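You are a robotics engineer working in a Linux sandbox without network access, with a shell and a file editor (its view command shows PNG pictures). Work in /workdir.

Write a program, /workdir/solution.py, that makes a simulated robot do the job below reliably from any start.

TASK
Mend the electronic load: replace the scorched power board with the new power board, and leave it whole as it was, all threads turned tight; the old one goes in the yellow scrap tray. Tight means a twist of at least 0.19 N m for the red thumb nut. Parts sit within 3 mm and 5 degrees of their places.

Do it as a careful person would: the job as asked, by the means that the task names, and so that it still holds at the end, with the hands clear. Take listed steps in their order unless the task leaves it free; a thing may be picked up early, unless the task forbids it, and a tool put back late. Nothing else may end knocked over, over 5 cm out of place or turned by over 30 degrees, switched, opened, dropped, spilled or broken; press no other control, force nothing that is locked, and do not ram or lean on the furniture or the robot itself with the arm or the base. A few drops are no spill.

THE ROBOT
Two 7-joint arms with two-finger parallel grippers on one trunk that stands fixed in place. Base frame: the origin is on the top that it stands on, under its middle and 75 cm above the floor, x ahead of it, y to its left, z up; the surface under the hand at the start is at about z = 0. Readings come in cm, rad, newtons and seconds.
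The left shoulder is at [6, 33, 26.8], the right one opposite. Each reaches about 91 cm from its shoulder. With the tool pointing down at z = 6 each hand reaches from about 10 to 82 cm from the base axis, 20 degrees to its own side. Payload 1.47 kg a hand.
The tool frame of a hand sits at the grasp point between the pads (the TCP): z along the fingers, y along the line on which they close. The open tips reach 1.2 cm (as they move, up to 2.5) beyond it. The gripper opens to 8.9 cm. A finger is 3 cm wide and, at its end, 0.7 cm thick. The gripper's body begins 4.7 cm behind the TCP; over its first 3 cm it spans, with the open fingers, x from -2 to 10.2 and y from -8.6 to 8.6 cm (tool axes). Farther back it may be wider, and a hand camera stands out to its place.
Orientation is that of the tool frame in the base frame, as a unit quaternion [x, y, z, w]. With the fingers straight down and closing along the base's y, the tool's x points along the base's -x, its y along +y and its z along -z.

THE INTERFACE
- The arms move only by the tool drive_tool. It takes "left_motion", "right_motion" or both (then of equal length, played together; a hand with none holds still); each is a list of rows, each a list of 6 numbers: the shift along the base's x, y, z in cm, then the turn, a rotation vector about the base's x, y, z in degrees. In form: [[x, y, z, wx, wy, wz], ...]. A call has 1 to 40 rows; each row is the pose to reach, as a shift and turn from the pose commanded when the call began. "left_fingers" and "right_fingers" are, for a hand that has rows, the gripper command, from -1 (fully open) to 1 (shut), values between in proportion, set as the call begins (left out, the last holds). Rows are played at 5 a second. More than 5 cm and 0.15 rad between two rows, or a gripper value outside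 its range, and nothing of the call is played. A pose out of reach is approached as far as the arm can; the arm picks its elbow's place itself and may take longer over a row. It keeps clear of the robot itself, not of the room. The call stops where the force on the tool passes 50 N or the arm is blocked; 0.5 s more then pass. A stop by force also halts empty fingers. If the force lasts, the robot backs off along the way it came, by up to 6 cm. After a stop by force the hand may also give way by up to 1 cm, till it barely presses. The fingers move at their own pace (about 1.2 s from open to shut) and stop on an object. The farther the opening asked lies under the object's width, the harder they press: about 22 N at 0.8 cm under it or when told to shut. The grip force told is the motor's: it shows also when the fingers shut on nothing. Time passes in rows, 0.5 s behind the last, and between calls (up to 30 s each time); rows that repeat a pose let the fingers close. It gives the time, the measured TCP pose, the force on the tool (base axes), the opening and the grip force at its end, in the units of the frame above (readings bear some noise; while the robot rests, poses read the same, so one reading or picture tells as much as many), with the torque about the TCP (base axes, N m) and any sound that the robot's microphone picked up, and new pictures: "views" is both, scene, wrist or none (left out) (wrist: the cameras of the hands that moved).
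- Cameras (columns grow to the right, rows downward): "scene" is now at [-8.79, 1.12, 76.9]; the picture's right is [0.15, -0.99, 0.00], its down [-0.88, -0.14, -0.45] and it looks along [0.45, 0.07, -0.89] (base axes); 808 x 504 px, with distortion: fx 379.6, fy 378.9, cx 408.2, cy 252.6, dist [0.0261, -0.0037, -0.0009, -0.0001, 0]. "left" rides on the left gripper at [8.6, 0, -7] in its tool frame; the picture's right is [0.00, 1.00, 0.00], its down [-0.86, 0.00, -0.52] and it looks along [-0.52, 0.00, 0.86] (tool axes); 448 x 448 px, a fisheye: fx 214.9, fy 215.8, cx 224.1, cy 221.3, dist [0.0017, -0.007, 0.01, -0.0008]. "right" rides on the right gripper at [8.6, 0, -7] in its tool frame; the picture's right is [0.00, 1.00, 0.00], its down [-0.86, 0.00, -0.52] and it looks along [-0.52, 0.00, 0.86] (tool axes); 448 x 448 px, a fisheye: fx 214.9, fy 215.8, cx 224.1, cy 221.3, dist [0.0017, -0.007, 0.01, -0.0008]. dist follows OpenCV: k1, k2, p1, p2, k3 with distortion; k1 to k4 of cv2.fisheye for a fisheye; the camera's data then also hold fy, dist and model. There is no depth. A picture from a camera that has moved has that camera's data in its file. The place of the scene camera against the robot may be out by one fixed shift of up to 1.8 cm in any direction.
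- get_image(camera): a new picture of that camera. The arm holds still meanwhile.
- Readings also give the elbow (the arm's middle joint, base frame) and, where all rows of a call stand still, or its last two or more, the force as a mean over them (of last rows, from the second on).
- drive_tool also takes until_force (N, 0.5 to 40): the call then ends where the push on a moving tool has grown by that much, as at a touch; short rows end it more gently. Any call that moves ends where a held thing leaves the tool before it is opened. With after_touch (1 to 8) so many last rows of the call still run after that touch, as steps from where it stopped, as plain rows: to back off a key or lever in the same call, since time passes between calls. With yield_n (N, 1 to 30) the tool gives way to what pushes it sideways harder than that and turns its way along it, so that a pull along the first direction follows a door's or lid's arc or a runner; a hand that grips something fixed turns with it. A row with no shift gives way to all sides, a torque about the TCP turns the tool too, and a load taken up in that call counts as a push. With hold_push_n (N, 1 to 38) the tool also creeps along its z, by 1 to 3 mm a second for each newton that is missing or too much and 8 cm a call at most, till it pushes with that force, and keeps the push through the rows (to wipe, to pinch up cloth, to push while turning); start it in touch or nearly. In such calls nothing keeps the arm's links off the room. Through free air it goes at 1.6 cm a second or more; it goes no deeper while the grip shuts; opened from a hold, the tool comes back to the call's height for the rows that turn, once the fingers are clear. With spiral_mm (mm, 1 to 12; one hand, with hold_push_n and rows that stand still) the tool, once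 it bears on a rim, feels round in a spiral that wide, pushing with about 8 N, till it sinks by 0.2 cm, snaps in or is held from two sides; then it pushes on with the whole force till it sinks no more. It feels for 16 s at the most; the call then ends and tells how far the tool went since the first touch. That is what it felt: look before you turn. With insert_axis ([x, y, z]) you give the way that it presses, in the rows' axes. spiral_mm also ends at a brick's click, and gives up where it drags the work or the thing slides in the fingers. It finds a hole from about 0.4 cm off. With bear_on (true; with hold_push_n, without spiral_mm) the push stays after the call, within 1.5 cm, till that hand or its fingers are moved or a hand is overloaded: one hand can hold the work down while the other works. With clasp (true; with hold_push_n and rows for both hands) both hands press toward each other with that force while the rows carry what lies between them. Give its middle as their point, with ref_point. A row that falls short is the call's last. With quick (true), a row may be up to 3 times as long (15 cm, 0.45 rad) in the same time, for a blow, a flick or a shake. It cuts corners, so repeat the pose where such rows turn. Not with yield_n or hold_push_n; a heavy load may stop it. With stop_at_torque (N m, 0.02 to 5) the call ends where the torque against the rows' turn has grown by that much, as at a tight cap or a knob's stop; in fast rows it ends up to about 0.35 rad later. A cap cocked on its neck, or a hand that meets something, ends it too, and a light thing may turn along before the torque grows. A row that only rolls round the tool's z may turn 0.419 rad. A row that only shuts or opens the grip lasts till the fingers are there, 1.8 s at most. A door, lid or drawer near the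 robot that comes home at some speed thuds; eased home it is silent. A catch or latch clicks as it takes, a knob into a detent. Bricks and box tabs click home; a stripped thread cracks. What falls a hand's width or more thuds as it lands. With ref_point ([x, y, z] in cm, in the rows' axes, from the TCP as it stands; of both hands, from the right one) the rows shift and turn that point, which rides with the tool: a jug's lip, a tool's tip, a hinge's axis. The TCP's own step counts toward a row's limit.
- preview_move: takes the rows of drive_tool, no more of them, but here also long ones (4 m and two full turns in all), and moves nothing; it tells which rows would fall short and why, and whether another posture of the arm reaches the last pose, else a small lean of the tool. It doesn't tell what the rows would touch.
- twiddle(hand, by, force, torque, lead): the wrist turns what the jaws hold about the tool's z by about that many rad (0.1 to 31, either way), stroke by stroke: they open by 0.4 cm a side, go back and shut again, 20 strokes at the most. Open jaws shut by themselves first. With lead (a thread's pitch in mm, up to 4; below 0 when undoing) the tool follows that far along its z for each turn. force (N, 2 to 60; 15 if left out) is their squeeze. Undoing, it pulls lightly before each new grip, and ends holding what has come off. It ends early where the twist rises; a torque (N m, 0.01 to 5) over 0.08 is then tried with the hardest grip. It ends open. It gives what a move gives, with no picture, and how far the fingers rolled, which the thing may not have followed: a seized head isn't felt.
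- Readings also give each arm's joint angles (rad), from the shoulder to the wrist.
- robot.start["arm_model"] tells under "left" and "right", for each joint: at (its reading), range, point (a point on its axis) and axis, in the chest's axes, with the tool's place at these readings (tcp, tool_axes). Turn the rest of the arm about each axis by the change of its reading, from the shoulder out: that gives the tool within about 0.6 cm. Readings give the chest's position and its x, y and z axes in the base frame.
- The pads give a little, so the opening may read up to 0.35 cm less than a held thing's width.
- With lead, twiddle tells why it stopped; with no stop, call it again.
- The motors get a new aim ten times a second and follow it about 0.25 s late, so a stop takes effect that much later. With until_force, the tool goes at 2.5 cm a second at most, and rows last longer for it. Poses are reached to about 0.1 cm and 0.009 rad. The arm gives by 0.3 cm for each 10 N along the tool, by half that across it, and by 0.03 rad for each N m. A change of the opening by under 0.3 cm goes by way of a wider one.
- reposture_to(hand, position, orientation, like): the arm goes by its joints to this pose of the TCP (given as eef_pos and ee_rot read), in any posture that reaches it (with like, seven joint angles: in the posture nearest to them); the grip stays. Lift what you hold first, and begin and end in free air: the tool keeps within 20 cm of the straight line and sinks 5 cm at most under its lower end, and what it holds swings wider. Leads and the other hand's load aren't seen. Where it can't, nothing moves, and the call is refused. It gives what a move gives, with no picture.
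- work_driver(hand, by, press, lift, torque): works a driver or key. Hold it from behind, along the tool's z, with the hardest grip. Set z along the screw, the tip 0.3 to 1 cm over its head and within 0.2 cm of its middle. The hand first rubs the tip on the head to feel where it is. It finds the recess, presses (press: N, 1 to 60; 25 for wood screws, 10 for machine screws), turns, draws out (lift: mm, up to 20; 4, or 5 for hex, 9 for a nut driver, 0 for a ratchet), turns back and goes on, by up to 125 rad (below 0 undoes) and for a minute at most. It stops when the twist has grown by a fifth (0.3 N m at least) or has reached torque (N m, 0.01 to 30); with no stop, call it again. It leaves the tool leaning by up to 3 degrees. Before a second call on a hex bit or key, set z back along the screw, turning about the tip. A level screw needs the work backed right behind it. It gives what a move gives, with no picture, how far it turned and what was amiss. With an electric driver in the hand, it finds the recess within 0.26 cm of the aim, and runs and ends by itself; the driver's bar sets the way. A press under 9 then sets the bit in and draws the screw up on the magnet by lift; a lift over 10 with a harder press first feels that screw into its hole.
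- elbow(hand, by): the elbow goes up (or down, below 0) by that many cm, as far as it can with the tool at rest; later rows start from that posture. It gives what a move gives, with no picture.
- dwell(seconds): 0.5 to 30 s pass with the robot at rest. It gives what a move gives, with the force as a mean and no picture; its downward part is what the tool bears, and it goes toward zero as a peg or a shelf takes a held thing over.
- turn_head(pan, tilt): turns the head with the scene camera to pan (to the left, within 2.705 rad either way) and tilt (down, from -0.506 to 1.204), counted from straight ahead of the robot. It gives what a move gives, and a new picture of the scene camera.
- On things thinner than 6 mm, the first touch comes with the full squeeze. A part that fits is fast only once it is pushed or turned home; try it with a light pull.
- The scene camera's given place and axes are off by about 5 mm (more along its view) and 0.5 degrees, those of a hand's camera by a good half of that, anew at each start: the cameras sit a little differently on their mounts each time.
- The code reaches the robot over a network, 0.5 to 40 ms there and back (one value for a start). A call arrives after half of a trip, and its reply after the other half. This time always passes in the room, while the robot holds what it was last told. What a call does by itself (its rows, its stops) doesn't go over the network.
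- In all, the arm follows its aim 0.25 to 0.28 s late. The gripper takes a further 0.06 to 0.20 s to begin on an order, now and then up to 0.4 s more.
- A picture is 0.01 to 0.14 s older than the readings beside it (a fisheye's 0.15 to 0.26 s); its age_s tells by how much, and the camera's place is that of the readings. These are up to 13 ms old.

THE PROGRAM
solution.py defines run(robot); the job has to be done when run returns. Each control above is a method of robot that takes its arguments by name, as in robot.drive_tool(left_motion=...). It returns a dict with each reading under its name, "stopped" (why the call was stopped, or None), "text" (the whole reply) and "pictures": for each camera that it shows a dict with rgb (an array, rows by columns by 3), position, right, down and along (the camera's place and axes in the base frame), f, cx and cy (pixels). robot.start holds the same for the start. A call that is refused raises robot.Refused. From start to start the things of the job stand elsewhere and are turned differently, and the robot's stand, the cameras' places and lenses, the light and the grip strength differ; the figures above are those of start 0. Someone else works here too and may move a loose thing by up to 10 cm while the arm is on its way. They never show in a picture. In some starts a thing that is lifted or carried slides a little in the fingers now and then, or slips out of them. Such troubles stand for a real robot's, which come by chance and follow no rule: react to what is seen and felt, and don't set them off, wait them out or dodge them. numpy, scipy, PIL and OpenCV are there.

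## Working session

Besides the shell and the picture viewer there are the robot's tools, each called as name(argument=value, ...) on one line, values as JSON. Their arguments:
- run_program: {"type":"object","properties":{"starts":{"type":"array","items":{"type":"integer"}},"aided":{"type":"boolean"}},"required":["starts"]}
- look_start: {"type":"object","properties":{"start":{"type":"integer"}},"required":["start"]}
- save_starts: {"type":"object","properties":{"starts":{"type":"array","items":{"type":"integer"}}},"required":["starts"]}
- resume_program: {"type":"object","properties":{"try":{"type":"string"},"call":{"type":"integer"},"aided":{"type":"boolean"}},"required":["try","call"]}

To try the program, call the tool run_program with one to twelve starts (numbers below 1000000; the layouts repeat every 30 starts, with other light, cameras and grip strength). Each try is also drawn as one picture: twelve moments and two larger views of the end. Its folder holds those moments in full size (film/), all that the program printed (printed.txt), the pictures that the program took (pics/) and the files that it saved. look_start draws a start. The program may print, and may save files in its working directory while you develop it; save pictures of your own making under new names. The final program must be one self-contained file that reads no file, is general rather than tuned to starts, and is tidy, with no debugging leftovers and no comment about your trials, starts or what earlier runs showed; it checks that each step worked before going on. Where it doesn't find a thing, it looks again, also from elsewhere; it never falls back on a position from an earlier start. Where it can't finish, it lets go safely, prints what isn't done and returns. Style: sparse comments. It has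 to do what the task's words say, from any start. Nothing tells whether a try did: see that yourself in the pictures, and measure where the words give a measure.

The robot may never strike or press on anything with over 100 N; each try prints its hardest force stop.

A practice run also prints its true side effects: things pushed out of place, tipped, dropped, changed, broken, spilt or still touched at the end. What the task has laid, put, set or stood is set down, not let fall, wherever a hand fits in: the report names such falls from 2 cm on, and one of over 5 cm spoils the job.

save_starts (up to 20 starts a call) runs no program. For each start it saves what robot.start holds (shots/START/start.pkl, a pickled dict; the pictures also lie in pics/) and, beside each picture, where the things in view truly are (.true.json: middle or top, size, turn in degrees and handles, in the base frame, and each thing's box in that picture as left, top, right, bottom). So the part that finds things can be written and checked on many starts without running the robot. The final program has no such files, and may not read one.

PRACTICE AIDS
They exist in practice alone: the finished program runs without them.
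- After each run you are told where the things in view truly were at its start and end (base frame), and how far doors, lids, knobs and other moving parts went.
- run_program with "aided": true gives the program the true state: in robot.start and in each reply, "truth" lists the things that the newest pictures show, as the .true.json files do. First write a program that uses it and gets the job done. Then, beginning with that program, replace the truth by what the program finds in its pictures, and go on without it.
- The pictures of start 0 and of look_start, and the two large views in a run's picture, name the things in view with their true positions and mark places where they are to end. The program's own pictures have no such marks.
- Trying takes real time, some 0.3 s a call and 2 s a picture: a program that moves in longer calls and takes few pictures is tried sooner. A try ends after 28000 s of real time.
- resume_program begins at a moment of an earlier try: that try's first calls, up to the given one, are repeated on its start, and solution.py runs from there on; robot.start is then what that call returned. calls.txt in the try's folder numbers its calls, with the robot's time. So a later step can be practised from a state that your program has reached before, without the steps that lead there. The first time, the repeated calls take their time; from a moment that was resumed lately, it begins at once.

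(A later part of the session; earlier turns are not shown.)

View /workdir/v/m0.png

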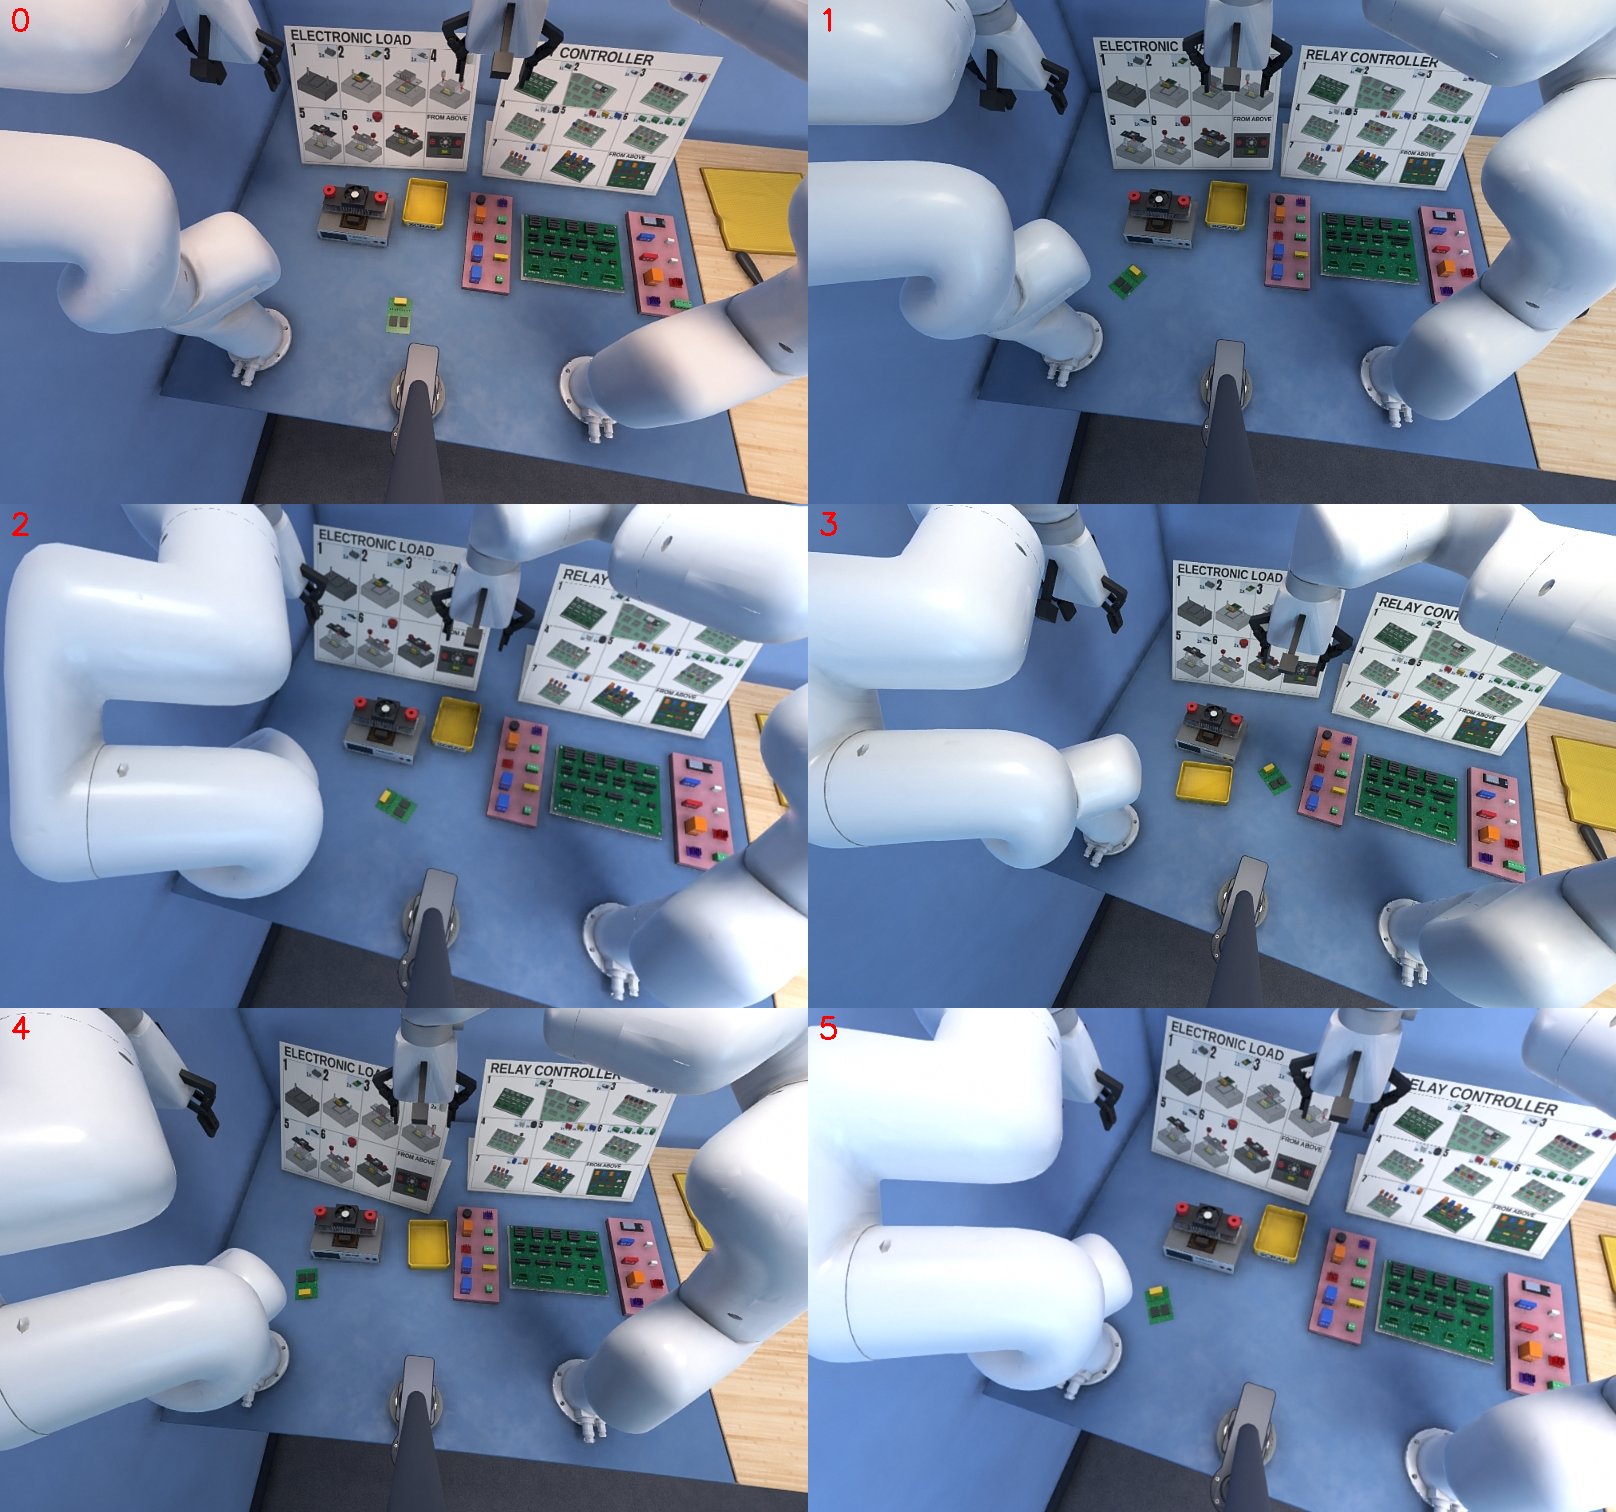

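```bash
cd /workdir; cat > list_starts.py <<'E'
import json,pickle,glob
for s in range(30):
    T={}
    for c in ['scene','left','right']:
        for t in json.load(open(f'shots/{s}/pics/000_{c}.true.json'))['things']:
            T[t['name']]=t
    st=pickle.load(open(f'shots/{s}/start.pkl','rb'))
    g=lambda n:(T[n].get('centre',T[n].get('top'))[:2],T[n]['yaw']) if n in T else None
    print(s,'old',g('scorched power board'),'new',g('new power board'),'tray',g('scrap'),'leaf',g('electronic load leaflet'),'relay',g('orange cube relay')[0] if g('orange cube relay') else None, 'j7',st['left_joint angles'][6],st['right_joint angles'][6])
E
python3 list_starts.py
```

```text
0 old ([36.0, 19.0], -90.0) new ([15.1, 5.9], 93.0) tray ([43.0, 4.0], -90.0) leaf ([62.6, 16.9], -85.0) relay [40.5, -8.9] j7 2.843 -2.522
1 old ([36.0, 19.0], -90.0) new ([20.8, 24.5], 56.0) tray ([43.0, 4.0], -90.0) leaf ([63.6, 15.1], -84.0) relay [40.5, -8.9] j7 2.744 -2.381
2 old ([36.0, 19.0], -90.0) new ([20.6, 12.1], 164.0) tray ([43.0, 4.0], -90.0) leaf None relay [40.5, -8.9] j7 2.649 -2.41
3 old ([36.0, 19.0], -90.0) new ([30.1, 0.7], 139.0) tray ([22.9, 16.3], -169.0) leaf None relay [40.5, -8.9] j7 2.672 -2.293
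4 old ([36.0, 19.0], -90.0) new ([23.9, 27.0], -78.0) tray ([36.2, 0.0], 95.0) leaf ([60.3, 18.3], -105.0) relay [40.5, -8.9] j7 2.566 -2.389
5 old ([36.0, 19.0], -90.0) new ([19.3, 23.8], 121.0) tray ([43.0, 4.0], -90.0) leaf None relay [40.5, -8.9] j7 2.615 -2.431
6 old ([36.0, 19.0], -90.0) new ([16.3, 8.9], -55.0) tray ([43.0, 4.0], -90.0) leaf ([61.4, 15.5], -88.0) relay [40.5, -8.9] j7 2.618 -2.44
7 old ([31.0, 29.0], -90.0) new ([18.3, 29.5], 71.0) tray ([12.7, 11.0], -94.0) leaf None relay [35.5, 1.1] j7 2.567 -2.431
8 old ([36.0, 19.0], -90.0) new ([22.1, 29.4], -75.0) tray ([38.2, 1.5], 176.0) leaf None relay [40.5, -8.9] j7 2.583 -2.286
9 old ([36.0, 19.0], -90.0) new ([25.1, 5.0], 69.0) tray ([43.0, 4.0], -90.0) leaf None relay [40.5, -8.9] j7 2.681 -2.478
10 old ([36.0, 19.0], -90.0) new ([25.2, 3.0], 129.0) tray ([43.0, 4.0], -90.0) leaf ([61.8, 20.4], -90.0) relay [40.5, -8.9] j7 2.773 -2.416
11 old ([36.0, 19.0], -90.0) new ([17.8, 20.8], -137.0) tray ([43.0, 4.0], -90.0) leaf None relay [40.5, -8.9] j7 2.721 -2.297
12 old ([36.0, 19.0], -90.0) new ([8.3, 16.9], 174.0) tray ([43.0, 4.0], -90.0) leaf ([63.1, 20.3], -84.0) relay [40.5, -8.9] j7 2.674 -2.388
13 old ([36.0, 19.0], -90.0) new ([16.2, 7.5], -10.0) tray ([43.0, 4.0], -90.0) leaf ([66.2, 24.7], -91.0) relay [40.5, -8.9] j7 2.705 -2.417
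14 old ([36.0, 19.0], -90.0) new ([33.9, 3.8], -106.0) tray ([21.9, 14.3], 89.0) leaf None relay [40.5, -8.9] j7 2.634 -2.508
15 old ([31.0, 29.0], -90.0) new ([9.0, 17.2], 150.0) tray ([38.0, 14.0], -90.0) leaf None relay [35.5, 1.1] j7 2.697 -2.295
16 old ([36.0, 24.0], -90.0) new ([22.4, 12.9], 106.0) tray ([37.1, 5.8], 100.0) leaf None relay [40.5, -3.9] j7 2.498 -2.26
17 old ([26.0, 19.0], -90.0) new ([3.3, 17.0], -131.0) tray ([33.0, 4.0], -90.0) leaf ([57.8, 16.2], -91.0) relay [30.5, -8.9] j7 2.574 -2.239
18 old ([36.0, 19.0], -90.0) new ([8.4, 10.4], -85.0) tray ([43.0, 4.0], -90.0) leaf None relay [40.5, -8.9] j7 2.681 -2.299
19 old ([36.0, 19.0], -90.0) new ([22.3, 9.0], -144.0) tray ([43.0, 4.0], -90.0) leaf None relay [40.5, -8.9] j7 2.717 -2.436
20 old ([31.0, 24.0], -90.0) new ([17.3, 9.2], -81.0) tray ([38.0, 9.0], -90.0) leaf ([61.3, 21.2], -94.0) relay [35.5, -3.9] j7 2.623 -2.417
21 old ([36.0, 19.0], -90.0) new ([17.8, 20.9], 16.0) tray ([43.0, 4.0], -90.0) leaf None relay [40.5, -8.9] j7 2.648 -2.452
22 old ([31.0, 19.0], -90.0) new ([18.0, 9.3], -14.0) tray ([38.0, 4.0], -90.0) leaf ([60.7, 17.9], -92.0) relay [35.5, -8.9] j7 2.655 -2.403
23 old ([26.0, 19.0], -90.0) new ([3.6, 12.1], 6.0) tray ([24.0, 3.0], -94.0) leaf ([45.3, 17.3], -94.0) relay [30.5, -8.9] j7 2.398 -2.405
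24 old ([36.0, 19.0], -90.0) new ([21.7, 12.7], -176.0) tray ([43.0, 4.0], -90.0) leaf None relay [40.5, -8.9] j7 2.433 -2.454
25 old ([36.0, 19.0], -90.0) new ([22.3, 4.2], -81.0) tray ([43.0, 4.0], -90.0) leaf None relay [40.5, -8.9] j7 2.691 -2.464
26 old ([36.0, 19.0], -90.0) new ([17.9, 5.6], 119.0) tray ([43.0, 4.0], -90.0) leaf ([61.3, 13.9], -88.0) relay [40.5, -8.9] j7 2.724 -2.529
27 old ([36.0, 19.0], -90.0) new ([33.8, 1.6], -94.0) tray ([22.0, 13.8], 164.0) leaf ([53.5, 19.1], -90.0) relay [40.5, -8.9] j7 2.745 -2.402
28 old ([26.0, 19.0], -90.0) new ([1.1, 12.2], 51.0) tray ([33.0, 4.0], -90.0) leaf ([53.2, 15.1], -98.0) relay [30.5, -8.9] j7 2.604 -2.293
29 old ([36.0, 19.0], -90.0) new ([23.0, 13.6], 119.0) tray ([43.0, 4.0], -90.0) leaf None relay [40.5, -8.9] j7 2.765 -2.438
```

```bash
cd /workdir; python3 -c "
import cv2,numpy as np
im=cv2.imread('shots/0/pics/000_scene.png')
a=cv2.resize(im[20:260,275:490],None,fx=5,fy=5,interpolation=cv2.INTER_CUBIC)
cv2.imwrite('v/a.png',a)
"
```

```text
(no output)
```

View /workdir/v/a.png

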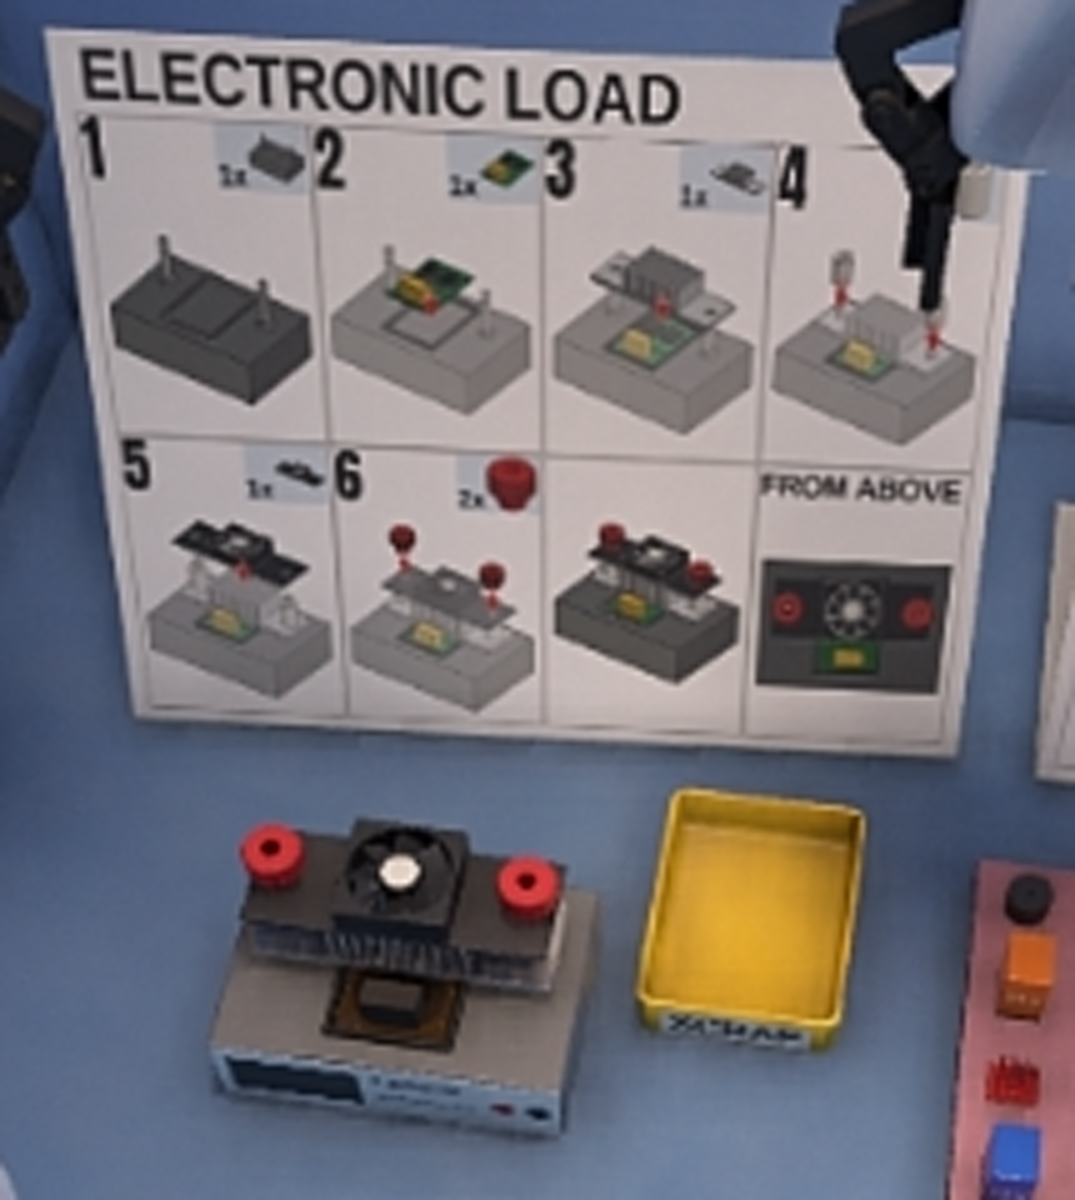

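```bash
mkdir -p /workdir/dev && cd /workdir/dev && cat > base.py <<'E'
import math, pickle
import numpy as np
import cv2
from scipy.spatial.transform import Rotation as Rot

DOWN = np.diag([-1.0, 1.0, -1.0])
def rz(deg):
    return Rot.from_euler('z', deg, degrees=True).as_matrix()
def ry(deg):
    return Rot.from_euler('y', deg, degrees=True).as_matrix()
def down(yaw, pitch=0):
    return rz(yaw) @ ry(pitch) @ DOWN

class X:
    def __init__(s, robot):
        s.r = robot; s.last = robot.start; s.shots = []
    def call(s, name, **k):
        s.last = getattr(s.r, name)(**k)
        return s.last
    def pos(s, h='left'): return np.array(s.last[h + '_eef_pos'], float)
    def R(s, h='left'): return Rot.from_quat(s.last[h + '_ee_rot']).as_matrix()
    def move(s, p=None, R=None, h='left', step=3.0, astep=8.0, grip=None, hold=0, **k):
        p0, R0 = s.pos(h), s.R(h)
        d = np.zeros(3) if p is None else np.array(p, float) - p0
        w = np.zeros(3) if R is None else Rot.from_matrix(R @ R0.T).as_rotvec(degrees=True)
        n = max(1, int(math.ceil(max(np.linalg.norm(d) / step, np.linalg.norm(w) / astep))))
        n = min(n, 40 - hold)
        rows = [list(map(float, np.r_[d, w] * (i + 1) / n)) for i in range(n)]
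        rows += [rows[-1]] * hold
        k[h + '_motion'] = rows
        if grip is not None: k[h + '_fingers'] = grip
        r = s.call('drive_tool', **k)
        if r['stopped']: print('stopped', r['stopped'])
        return r
    def grip(s, g, h='left'):
        return s.call('drive_tool', **{h + '_motion': [[0] * 6], h + '_fingers': g})
    def shot(s, tag, cam='left'):
        r = s.call('get_image', camera=cam)
        s.shots.append((tag, cam, r))
        return r
    def show(s, tag, h='left'):
        l = s.last
        print(tag, 't', l['clock'], 'p', l[h + '_eef_pos'], 'q', l[h + '_ee_rot'], 'F', l[h + '_wrist_force'], 'T', l[h + '_ft_torque'], 'open', l[h + '_opening'], l[h + '_grip_force'], 'j', l[h + '_joint angles'])
    def save(s):
        pickle.dump(s.shots, open('shots.pkl', 'wb'))
E
cat > e1.py <<'E'

def run(robot):
    x = X(robot)
    print([a for a in dir(robot) if not a.startswith('_')])
    x.move([37.4, 19, 22], down(0)); print(x.last['text']); x.shot('top'); print(x.last['text']); print(x.last.keys())
    x.move([37.4, 19, 14], down(0)); x.show('a'); x.shot('top14')
    x.move([37.4, 24.6, 14], down(0)); x.show('a'); x.shot('nut')
    x.move([28, 19, 14], down(0)); x.move([27, 19, 5], down(0)); x.show('a'); x.shot('front')
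    x.move([27, 19, 16], down(0))
    for yaw in (45, 90):
        x.move([37.4, 19, 16], down(yaw)); x.show(yaw); x.shot(yaw)
    for yaw in (0, -45, -90):
        x.move([37.4, 19, 16], down(yaw)); x.show(yaw); x.shot(yaw)
    x.move([22, 6, 18], down(0)); x.move([17, 6, 7], down(0)); x.show('board'); x.shot('board')
    x.move([22, 20, 7], down(0))
    for g in (-1, -0.5, 0, 0.5, 1):
        x.grip(g)
        x.move([22, 20, 3.5], down(0)); x.shot(('grip', g))
        x.move([22, 20, 0], step=0.25, until_force=2); x.show(('touch', g)); print(x.last['text'][-300:])
        x.move([22, 20, 4], down(0))
    x.move([22, 20, 20], down(0))
    x.save()
E
cat base.py e1.py > ../solution.py
```

```text
(no output)
```

run_program(starts=[0], aided=true)

```text
start 0: the program crashed; ended at 2 s after 2 calls; force stops 0; side effects: none; picture: runs/003_start0/film.png
truly, at the start (base frame, cm): new power board middle [15.1, 5.9, 0.9], turned 93.0 degrees; heat sink middle [37.4, 19.0, 6.5], turned -90.0 degrees; cooling fan middle [37.4, 19.0, 9.0], turned -90.0 degrees; white spacer middle [37.4, 24.6, 6.9], turned -90.0 degrees; white spacer middle [37.4, 13.4, 6.9], turned -90.0 degrees; red thumb nut middle [37.4, 24.6, 9.4], turned -90.0 degrees; red thumb nut middle [37.4, 13.4, 9.4], turned -90.0 degrees; scorched power board middle [36.0, 19.0, 5.5], turned -90.0 degrees; scrap top [43.0, 4.0, 0.4], turned -90.0 degrees; orange cube relay middle [40.5, -8.9, 2.9], turned -90.0 degrees; round buzzer middle [45.5, -8.9, 1.9], turned -90.0 degrees; purple driver module middle [45.5, -14.1, 2.1], turned -90.0 degrees; electronic load middle [36.0, 19.0, 4.6], turned -90.0 degrees; three-way terminal middle [40.5, -14.1, 2.1], turned -90.0 degrees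; electronic load leaflet middle [62.6, 16.9, 13.3], turned -85.0 degrees; red driver module middle [35.5, -8.9, 2.1], turned -90.0 degrees
truly, at the end (base frame, cm): new power board middle [15.1, 5.9, 0.9], turned 93.0 degrees; heat sink middle [37.4, 19.0, 6.5], turned -90.0 degrees; cooling fan middle [37.4, 19.0, 9.0], turned -90.0 degrees; white spacer middle [37.4, 13.4, 6.9], turned -90.0 degrees; red thumb nut middle [37.4, 24.6, 9.4], turned -90.0 degrees; red thumb nut middle [37.4, 13.4, 9.4], turned -90.0 degrees; scorched power board middle [36.0, 19.0, 5.5], turned -90.0 degrees; scrap top [43.0, 4.0, 0.4], turned -90.0 degrees; electronic load middle [36.0, 19.0, 4.6], turned -90.0 degrees; yellow scrap tray middle [43.0, 4.0, 1.4], turned -90.0 degrees; electronic load leaflet middle [62.6, 16.9, 13.3], turned -85.0 degrees; orange cube relay middle [40.5, -8.9, 2.9], turned -90.0 degrees; round buzzer middle [45.5, -8.9, 1.9], turned -90.0 degrees; red driver module middle [35.5, -8.9, 2.1], turned -90.0 degrees; blue cube relay middle [30.5, -8.9, 2.9], turned -90.0 degrees; purple driver module middle [45.5, -14.1, 2.1], turned -90.0 degrees
['Refused', 'start']
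clock: 2.2
left_eef_pos: [37.32, 19.09, 22.04]
left_ee_rot: [-0.001, 1.0, 0.002, 0.0]
left_wrist_force: [-0.3, 0.3, -0.5]
left_ft_torque: [0.01, -0.02, 0.02]
left_opening: 8.86
left_grip_force: 0.1
left_joint angles: [-0.803, -0.869, 0.981, 2.421, 0.703, 1.365, 2.937]
left_elbow: [-4.97, 15.24, 48.01]
right_eef_pos: [46.04, -4.76, 35.85]
right_ee_rot: [0.0, 1.0, 0.0, 0.0]
right_wrist_force: [0.1, 0.6, 0.6]
right_ft_torque: [0.0, -0.01, -0.01]
right_opening: 8.86
right_grip_force: 0.1
right_joint angles: [0.476, 0.047, 0.143, 1.613, -0.007, 1.484, -2.522]
right_elbow: [11.35, -29.34, 55.84]
left joints allow a turn about the tool's z of: [6.283, -0.175]
chest position: [-0.01, 0.01, 26.8]
chest axes: [[1.0, 0.0, 0.0], [0.0, 1.0, 0.0], [0.0, 0.0, 1.0]]
head pan, tilt: [0.154, 1.1]
taken
dict_keys(['stopped', 'text', 'taken', 'truth', 'pictures'])
Traceback (most recent call last):
  File "solution.py", line 51, in run
    x.move([37.4, 19, 14], down(0)); x.show('a'); x.shot('top14')
    ~~~~~~^^^^^^^^^^^^^^^^^^^^^^^^^
  File "solution.py", line 23, in move
    p0, R0 = s.pos(h), s.R(h)
             ~~~~~^^^
  File "solution.py", line 20, in pos
    def pos(s, h='left'): return np.array(s.last[h + '_eef_pos'], float)
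                                          ~~~~~~^^^^^^^^^^^^^^^^
KeyError: 'left_eef_pos'
```

```bash
cd /workdir/dev && python3 - <<'E'
s=open('base.py').read()
s=s.replace("""        r = s.call('get_image', camera=cam)
        s.shots.append((tag, cam, r))""","""        r = s.r.get_image(camera=cam)
        s.shots.append((tag, cam, r, {k: v for k, v in s.last.items() if k not in ('pictures', 'truth')}))""")
open('base.py','w').write(s)
E
cat base.py e1.py > ../solution.py; ls ../runs/*
```

```text
calls.txt
film
film.png
pics
printed.txt
solution.py
```

run_program(starts=[0], aided=true)

```text
start 0: the program ran to its end; ended at 38 s after 50 calls; force stops 0; side effects: none; picture: runs/004_start0/film.png
truly, at the start (base frame, cm): new power board middle [15.1, 5.9, 0.9], turned 93.0 degrees; heat sink middle [37.4, 19.0, 6.5], turned -90.0 degrees; cooling fan middle [37.4, 19.0, 9.0], turned -90.0 degrees; white spacer middle [37.4, 24.6, 6.9], turned -90.0 degrees; white spacer middle [37.4, 13.4, 6.9], turned -90.0 degrees; red thumb nut middle [37.4, 24.6, 9.4], turned -90.0 degrees; red thumb nut middle [37.4, 13.4, 9.4], turned -90.0 degrees; scorched power board middle [36.0, 19.0, 5.5], turned -90.0 degrees; scrap top [43.0, 4.0, 0.4], turned -90.0 degrees; orange cube relay middle [40.5, -8.9, 2.9], turned -90.0 degrees; round buzzer middle [45.5, -8.9, 1.9], turned -90.0 degrees; purple driver module middle [45.5, -14.1, 2.1], turned -90.0 degrees; electronic load middle [36.0, 19.0, 4.6], turned -90.0 degrees; three-way terminal middle [40.5, -14.1, 2.1], turned -90.0 degrees; electronic load leaflet middle [62.6, 16.9, 13.3], turned -85.0 degrees; red driver module middle [35.5, -8.9, 2.1], turned -90.0 degrees
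truly, at the end (base frame, cm): new power board middle [15.1, 5.9, 0.9], turned 93.0 degrees; heat sink middle [37.4, 19.0, 6.5], turned -90.0 degrees; cooling fan middle [37.4, 19.0, 9.0], turned -90.0 degrees; white spacer middle [37.4, 24.6, 6.9], turned -90.0 degrees; white spacer middle [37.4, 13.4, 6.9], turned -90.0 degrees; red thumb nut middle [37.4, 24.6, 9.4], turned -90.0 degrees; red thumb nut middle [37.4, 13.4, 9.4], turned -90.0 degrees; scorched power board middle [36.0, 19.0, 5.5], turned -90.0 degrees; scrap top [43.0, 4.0, 0.4], turned -90.0 degrees; electronic load middle [36.0, 19.0, 4.6], turned -90.0 degrees; yellow scrap tray middle [43.0, 4.0, 1.4], turned -90.0 degrees; blue cube relay middle [25.5, -8.9, 2.9], turned -90.0 degrees; blue cube relay middle [30.5, -8.9, 2.9], turned -90.0 degrees; orange cube relay middle [40.5, -8.9, 2.9], turned -90.0 degrees; red driver module middle [35.5, -8.9, 2.1], turned -90.0 degrees; round buzzer middle [45.5, -8.9, 1.9], turned -90.0 degrees
0, -0.02, 0.04] open 8.86 0.2 j [-0.536, -1.627, 1.066, 2.55, 1.169, 1.888, 3.058]
('touch', -1) t 22.1 p [22.15, 14.77, 10.88] q [0.016, 1.0, 0.0, -0.001] F [-0.4, 0.3, 0.1] T [-0.04, 0.01, 0.02] open 8.86 0.1 j [-0.433, -1.716, 1.18, 2.838, 1.237, 1.826, 2.965]
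right_joint angles: [0.476, 0.047, 0.143, 1.613, -0.007, 1.482, -2.522]
right_elbow: [11.35, -29.34, 55.84]
left joints allow a turn about the tool's z of: [6.283, -0.175]
chest position: [-0.01, 0.01, 26.8]
chest axes: [[1.0, 0.0, 0.0], [0.0, 1.0, 0.0], [0.0, 0.0, 1.0]]
head pan, tilt: [0.154, 1.1]
('touch', -0.5) t 25.7 p [22.15, 14.77, 10.88] q [0.016, 1.0, 0.0, -0.001] F [0.4, -0.5, -0.3] T [-0.02, 0.01, 0.02] open 6.64 0.1 j [-0.433, -1.716, 1.18, 2.838, 1.239, 1.826, 2.965]
right_joint angles: [0.476, 0.047, 0.143, 1.613, -0.007, 1.482, -2.522]
right_elbow: [11.35, -29.34, 55.84]
left joints allow a turn about the tool's z of: [6.283, -0.175]
chest position: [-0.01, 0.01, 26.8]
chest axes: [[1.0, 0.0, 0.0], [0.0, 1.0, 0.0], [0.0, 0.0, 1.0]]
head pan, tilt: [0.154, 1.1]
('touch', 0) t 29.4 p [22.15, 14.77, 10.88] q [0.016, 1.0, 0.0, -0.001] F [-0.3, -0.4, -0.1] T [-0.01, 0.0, -0.01] open 4.45 0.1 j [-0.433, -1.716, 1.18, 2.838, 1.239, 1.826, 2.965]
right_joint angles: [0.476, 0.047, 0.143, 1.613, -0.007, 1.482, -2.522]
right_elbow: [11.35, -29.34, 55.84]
left joints allow a turn about the tool's z of: [6.283, -0.175]
chest position: [-0.01, 0.01, 26.8]
chest axes: [[1.0, 0.0, 0.0], [0.0, 1.0, 0.0], [0.0, 0.0, 1.0]]
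head pan, tilt: [0.154, 1.1]
('touch', 0.5) t 33.0 p [22.15, 14.77, 10.88] q [0.016, 1.0, 0.0, -0.001] F [-0.5, 0.2, -0.1] T [-0.02, -0.02, 0.02] open 2.22 0.1 j [-0.433, -1.716, 1.18, 2.838, 1.239, 1.826, 2.965]
right_joint angles: [0.476, 0.047, 0.143, 1.613, -0.007, 1.482, -2.522]
right_elbow: [11.35, -29.34, 55.84]
left joints allow a turn about the tool's z of: [6.283, -0.175]
chest position: [-0.01, 0.01, 26.8]
chest axes: [[1.0, 0.0, 0.0], [0.0, 1.0, 0.0], [0.0, 0.0, 1.0]]
head pan, tilt: [0.154, 1.1]
('touch', 1) t 36.6 p [22.15, 14.77, 10.87] q [0.016, 1.0, 0.0, -0.001] F [0.0, -1.0, 0.2] T [-0.01, -0.03, 0.02] open 0.0 17.8 j [-0.433, -1.716, 1.18, 2.838, 1.239, 1.826, 2.965]
right_joint angles: [0.476, 0.047, 0.143, 1.613, -0.007, 1.482, -2.522]
right_elbow: [11.35, -29.34, 55.84]
left joints allow a turn about the tool's z of: [6.283, -0.175]
chest position: [-0.01, 0.01, 26.8]
chest axes: [[1.0, 0.0, 0.0], [0.0, 1.0, 0.0], [0.0, 0.0, 1.0]]
head pan, tilt: [0.154, 1.1]
```

```bash
cd /workdir; ls runs/004_start0 runs/004_start0/pics; grep -v '^right_\|^chest\|^head' runs/004_start0/printed.txt | cut -c1-260| head -70; cat runs/004_start0/calls.txt | cut -c1-200 | head -40
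```

```text
runs/004_start0:
calls.txt
film
film.png
pics
printed.txt
shots.pkl
solution.py

runs/004_start0/pics:
000_left.json
000_left.png
000_right.json
000_right.png
000_scene.json
000_scene.png
002_left.json
002_left.png
004_left.json
004_left.png
006_left.json
006_left.png
010_left.json
010_left.png
013_left.json
013_left.png
015_left.json
015_left.png
017_left.json
017_left.png
020_left.json
020_left.png
022_left.json
022_left.png
026_left.json
026_left.png
030_left.json
030_left.png
036_left.json
036_left.png
041_left.json
041_left.png
047_left.json
047_left.png
053_left.json
053_left.png
['Refused', 'start']
clock: 2.2
left_eef_pos: [37.32, 19.06, 22.11]
left_ee_rot: [-0.001, 1.0, 0.002, 0.0]
left_wrist_force: [-0.2, 0.4, -0.5]
left_ft_torque: [0.0, -0.01, 0.02]
left_opening: 8.86
left_grip_force: 0.1
left_joint angles: [-0.801, -0.869, 0.979, 2.419, 0.702, 1.367, 2.937]
left_elbow: [-4.97, 15.24, 48.01]
left joints allow a turn about the tool's z of: [6.283, -0.175]
clock: 2.2
left_eef_pos: [37.32, 19.06, 22.11]
left_ee_rot: [-0.001, 1.0, 0.002, 0.0]
left_wrist_force: [-0.2, 0.4, -0.5]
left_ft_torque: [0.0, -0.01, 0.02]
left_opening: 8.86
left_grip_force: 0.1
left_joint angles: [-0.801, -0.869, 0.979, 2.419, 0.702, 1.367, 2.937]
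left_elbow: [-4.97, 15.24, 48.01]
left joints allow a turn about the tool's z of: [6.283, -0.175]
dict_keys(['stopped', 'text', 'clock', 'left_eef_pos', 'left_ee_rot', 'left_wrist_force', 'left_ft_torque', 'left_opening', 'left_grip_force', 'left_joint angles', 'left_elbow', 'right_eef_pos', 'right_ee_rot', 'right_wrist_force', 'right_ft_torque', 'right_op
a t 3.4 p [37.35, 18.85, 13.76] q [0.0, 1.0, 0.0, -0.001] F [0.0, -1.0, 0.0] T [-0.02, -0.02, 0.02] open 8.86 0.2 j [-0.838, -0.801, 1.192, 2.555, 0.833, 1.126, 2.909]
a t 4.3 p [37.44, 24.7, 14.17] q [0.0, 1.0, -0.001, 0.0] F [1.0, 0.2, 0.2] T [-0.01, 0.01, 0.0] open 8.86 0.1 j [-0.887, -0.796, 1.091, 2.618, 0.787, 1.117, 2.772]
a t 6.6 p [27.41, 18.95, 8.7] q [0.0, 1.0, -0.002, -0.001] F [0.0, -0.3, -0.5] T [-0.04, -0.02, 0.03] open 8.86 0.0 j [-0.457, -1.045, 1.164, 2.875, 1.045, 1.169, 2.951]
45 t 8.9 p [31.55, 18.91, 16.01] q [-0.167, 0.986, 0.001, -0.001] F [-0.2, -0.4, -1.3] T [0.0, 0.01, 0.0] open 8.86 0.1 j [-0.866, -1.41, 1.08, 2.63, 1.061, 1.66, 3.06]
90 t 9.7 p [31.53, 18.92, 16.01] q [-0.171, 0.985, 0.001, -0.001] F [-0.3, 0.4, 0.6] T [-0.01, -0.01, 0.01] open 8.86 0.1 j [-0.874, -1.428, 1.079, 2.63, 1.07, 1.677, 3.06]
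0 t 10.4 p [31.54, 18.91, 16.01] q [-0.17, 0.985, 0.0, -0.001] F [0.2, 0.0, -0.7] T [0.02, -0.03, 0.0] open 8.86 0.1 j [-0.874, -1.426, 1.079, 2.628, 1.07, 1.677, 3.06]
-45 t 12.8 p [37.43, 18.9, 16.04] q [0.385, 0.923, 0.001, 0.002] F [-1.1, -0.7, 0.2] T [0.01, -0.03, -0.02] open 8.86 0.1 j [-0.941, -1.037, 1.173, 2.503, 0.948, 1.354, 2.007]
-90 t 14.5 p [37.42, 19.15, 15.95] q [0.706, 0.708, 0.001, -0.002] F [-0.2, -0.3, -0.4] T [0.01, 0.02, 0.02] open 8.86 0.1 j [-0.866, -0.89, 1.148, 2.519, 0.841, 1.241, 1.307]
board t 18.3 p [22.3, 6.77, 16.7] q [0.044, 0.999, 0.001, 0.002] F [-0.7, -0.7, 0.6] T [0.0, -0.02, 0.04] open 8.86 0.2 j [-0.536, -1.627, 1.066, 2.55, 1.169, 1.888, 3.058]
('touch', -1) t 22.1 p [22.15, 14.77, 10.88] q [0.016, 1.0, 0.0, -0.001] F [-0.4, 0.3, 0.1] T [-0.04, 0.01, 0.02] open 8.86 0.1 j [-0.433, -1.716, 1.18, 2.838, 1.237, 1.826, 2.965]
left joints allow a turn about the tool's z of: [6.283, -0.175]
('touch', -0.5) t 25.7 p [22.15, 14.77, 10.88] q [0.016, 1.0, 0.0, -0.001] F [0.4, -0.5, -0.3] T [-0.02, 0.01, 0.02] open 6.64 0.1 j [-0.433, -1.716, 1.18, 2.838, 1.239, 1.826, 2.965]
left joints allow a turn about the tool's z of: [6.283, -0.175]
('touch', 0) t 29.4 p [22.15, 14.77, 10.88] q [0.016, 1.0, 0.0, -0.001] F [-0.3, -0.4, -0.1] T [-0.01, 0.0, -0.01] open 4.45 0.1 j [-0.433, -1.716, 1.18, 2.838, 1.239, 1.826, 2.965]
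left joints allow a turn about the tool's z of: [6.283, -0.175]
('touch', 0.5) t 33.0 p [22.15, 14.77, 10.88] q [0.016, 1.0, 0.0, -0.001] F [-0.5, 0.2, -0.1] T [-0.02, -0.02, 0.02] open 2.22 0.1 j [-0.433, -1.716, 1.18, 2.838, 1.239, 1.826, 2.965]
left joints allow a turn about the tool's z of: [6.283, -0.175]
('touch', 1) t 36.6 p [22.15, 14.77, 10.87] q [0.016, 1.0, 0.0, -0.001] F [0.0, -1.0, 0.2] T [-0.01, -0.03, 0.02] open 0.0 17.8 j [-0.433, -1.716, 1.18, 2.838, 1.239, 1.826, 2.965]
left joints allow a turn about the tool's z of: [6.283, -0.175]
1 2.2 s drive_tool
2 2.2 s get_image
3 3.4 s drive_tool
4 3.4 s get_image
5 4.3 s drive_tool
6 4.3 s get_image
7 5.7 s drive_tool
8 6.6 s drive_tool
9 6.6 s get_image
10 7.8 s drive_tool
11 8.9 s drive_tool
12 8.9 s get_image
13 9.7 s drive_tool
14 9.7 s get_image
15 10.4 s drive_tool
16 10.4 s get_image
17 12.8 s drive_tool
18 12.8 s get_image
19 14.5 s drive_tool
20 14.5 s get_image
21 17.6 s drive_tool
22 18.3 s drive_tool
23 18.3 s get_image
24 19.7 s drive_tool
25 20.4 s drive_tool
26 21.1 s drive_tool
27 21.2 s get_image
28 22.1 s drive_tool
29 22.8 s drive_tool
30 24.0 s drive_tool
31 24.7 s drive_tool
32 24.7 s get_image
33 25.7 s drive_tool
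34 26.4 s drive_tool
35 27.8 s drive_tool
36 28.5 s drive_tool
37 28.5 s get_image
38 29.4 s drive_tool
39 30.2 s drive_tool
40 31.3 s drive_tool
```

View /workdir/runs/004_start0/film.png

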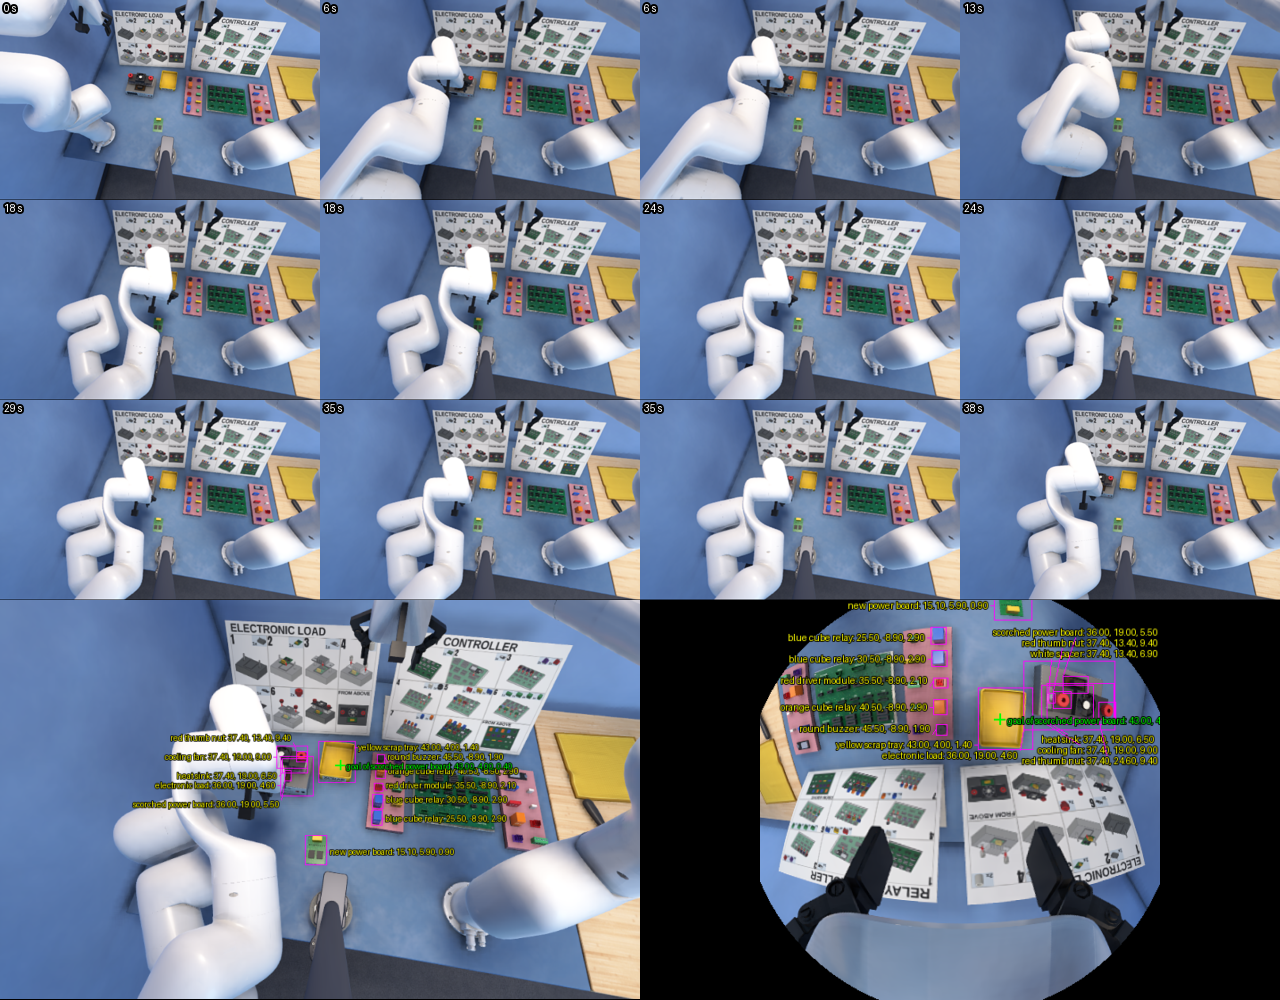

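```bash
cd /workdir; cat > mont.py <<'E'
import sys,cv2,numpy as np
# mont.py out scale cols files...
out,sc,cols=sys.argv[1],float(sys.argv[2]),int(sys.argv[3])
ims=[]
for f in sys.argv[4:]:
    crop=None
    if ':' in f: f,c=f.split(':'); crop=list(map(int,c.split(',')))
    im=cv2.imread(f)
    if crop: im=im[crop[1]:crop[3],crop[0]:crop[2]]
    im=cv2.resize(im,None,fx=sc,fy=sc,interpolation=cv2.INTER_CUBIC)
    cv2.putText(im,f.split('/')[-1][:-4],(5,15),0,0.5,(0,255,255),1)
    ims.append(im)
h=max(i.shape[0] for i in ims);w=max(i.shape[1] for i in ims)
ims=[cv2.copyMakeBorder(i,0,h-i.shape[0],0,w-i.shape[1],cv2.BORDER_CONSTANT) for i in ims]
while len(ims)%cols: ims.append(np.zeros_like(ims[0]))
cv2.imwrite(out,np.vstack([np.hstack(ims[i:i+cols]) for i in range(0,len(ims),cols)]))
E
P=runs/004_start0/pics; python3 mont.py v/a.png 1.7 2 $P/004_left.png $P/010_left.png $P/022_left.png $P/053_left.png; ls -l --time-style=full-iso $P | head -8; cat $P/004_left.json
```

```text
total 4836
-rw-r--r-- 1 agent agent    266 1970-01-01 00:00:00.000000000 +0000 000_left.json
-rw-r--r-- 1 agent agent 251778 1970-01-01 00:00:00.000000000 +0000 000_left.png
-rw-r--r-- 1 agent agent    265 1970-01-01 00:00:00.000000000 +0000 000_right.json
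-rw-r--r-- 1 agent agent 283813 1970-01-01 00:00:00.000000000 +0000 000_right.png
-rw-r--r-- 1 agent agent    273 1970-01-01 00:00:00.000000000 +0000 000_scene.json
-rw-r--r-- 1 agent agent 553509 1970-01-01 00:00:00.000000000 +0000 000_scene.png
-rw-r--r-- 1 agent agent    266 1970-01-01 00:00:00.000000000 +0000 002_left.json
{"position": [28.8, 18.93, 20.75], "right": [-0.0003, 1.0, 0.0005], "down": [0.8573, -0.0001, 0.5149], "along": [0.5149, 0.0005, -0.8573], "f": 214.9, "cx": 224.1, "cy": 221.3, "fy": 215.8, "dist": [0.0017, -0.007, 0.01, -0.0008], "model": "fisheye", "age_s": 0.189}
```

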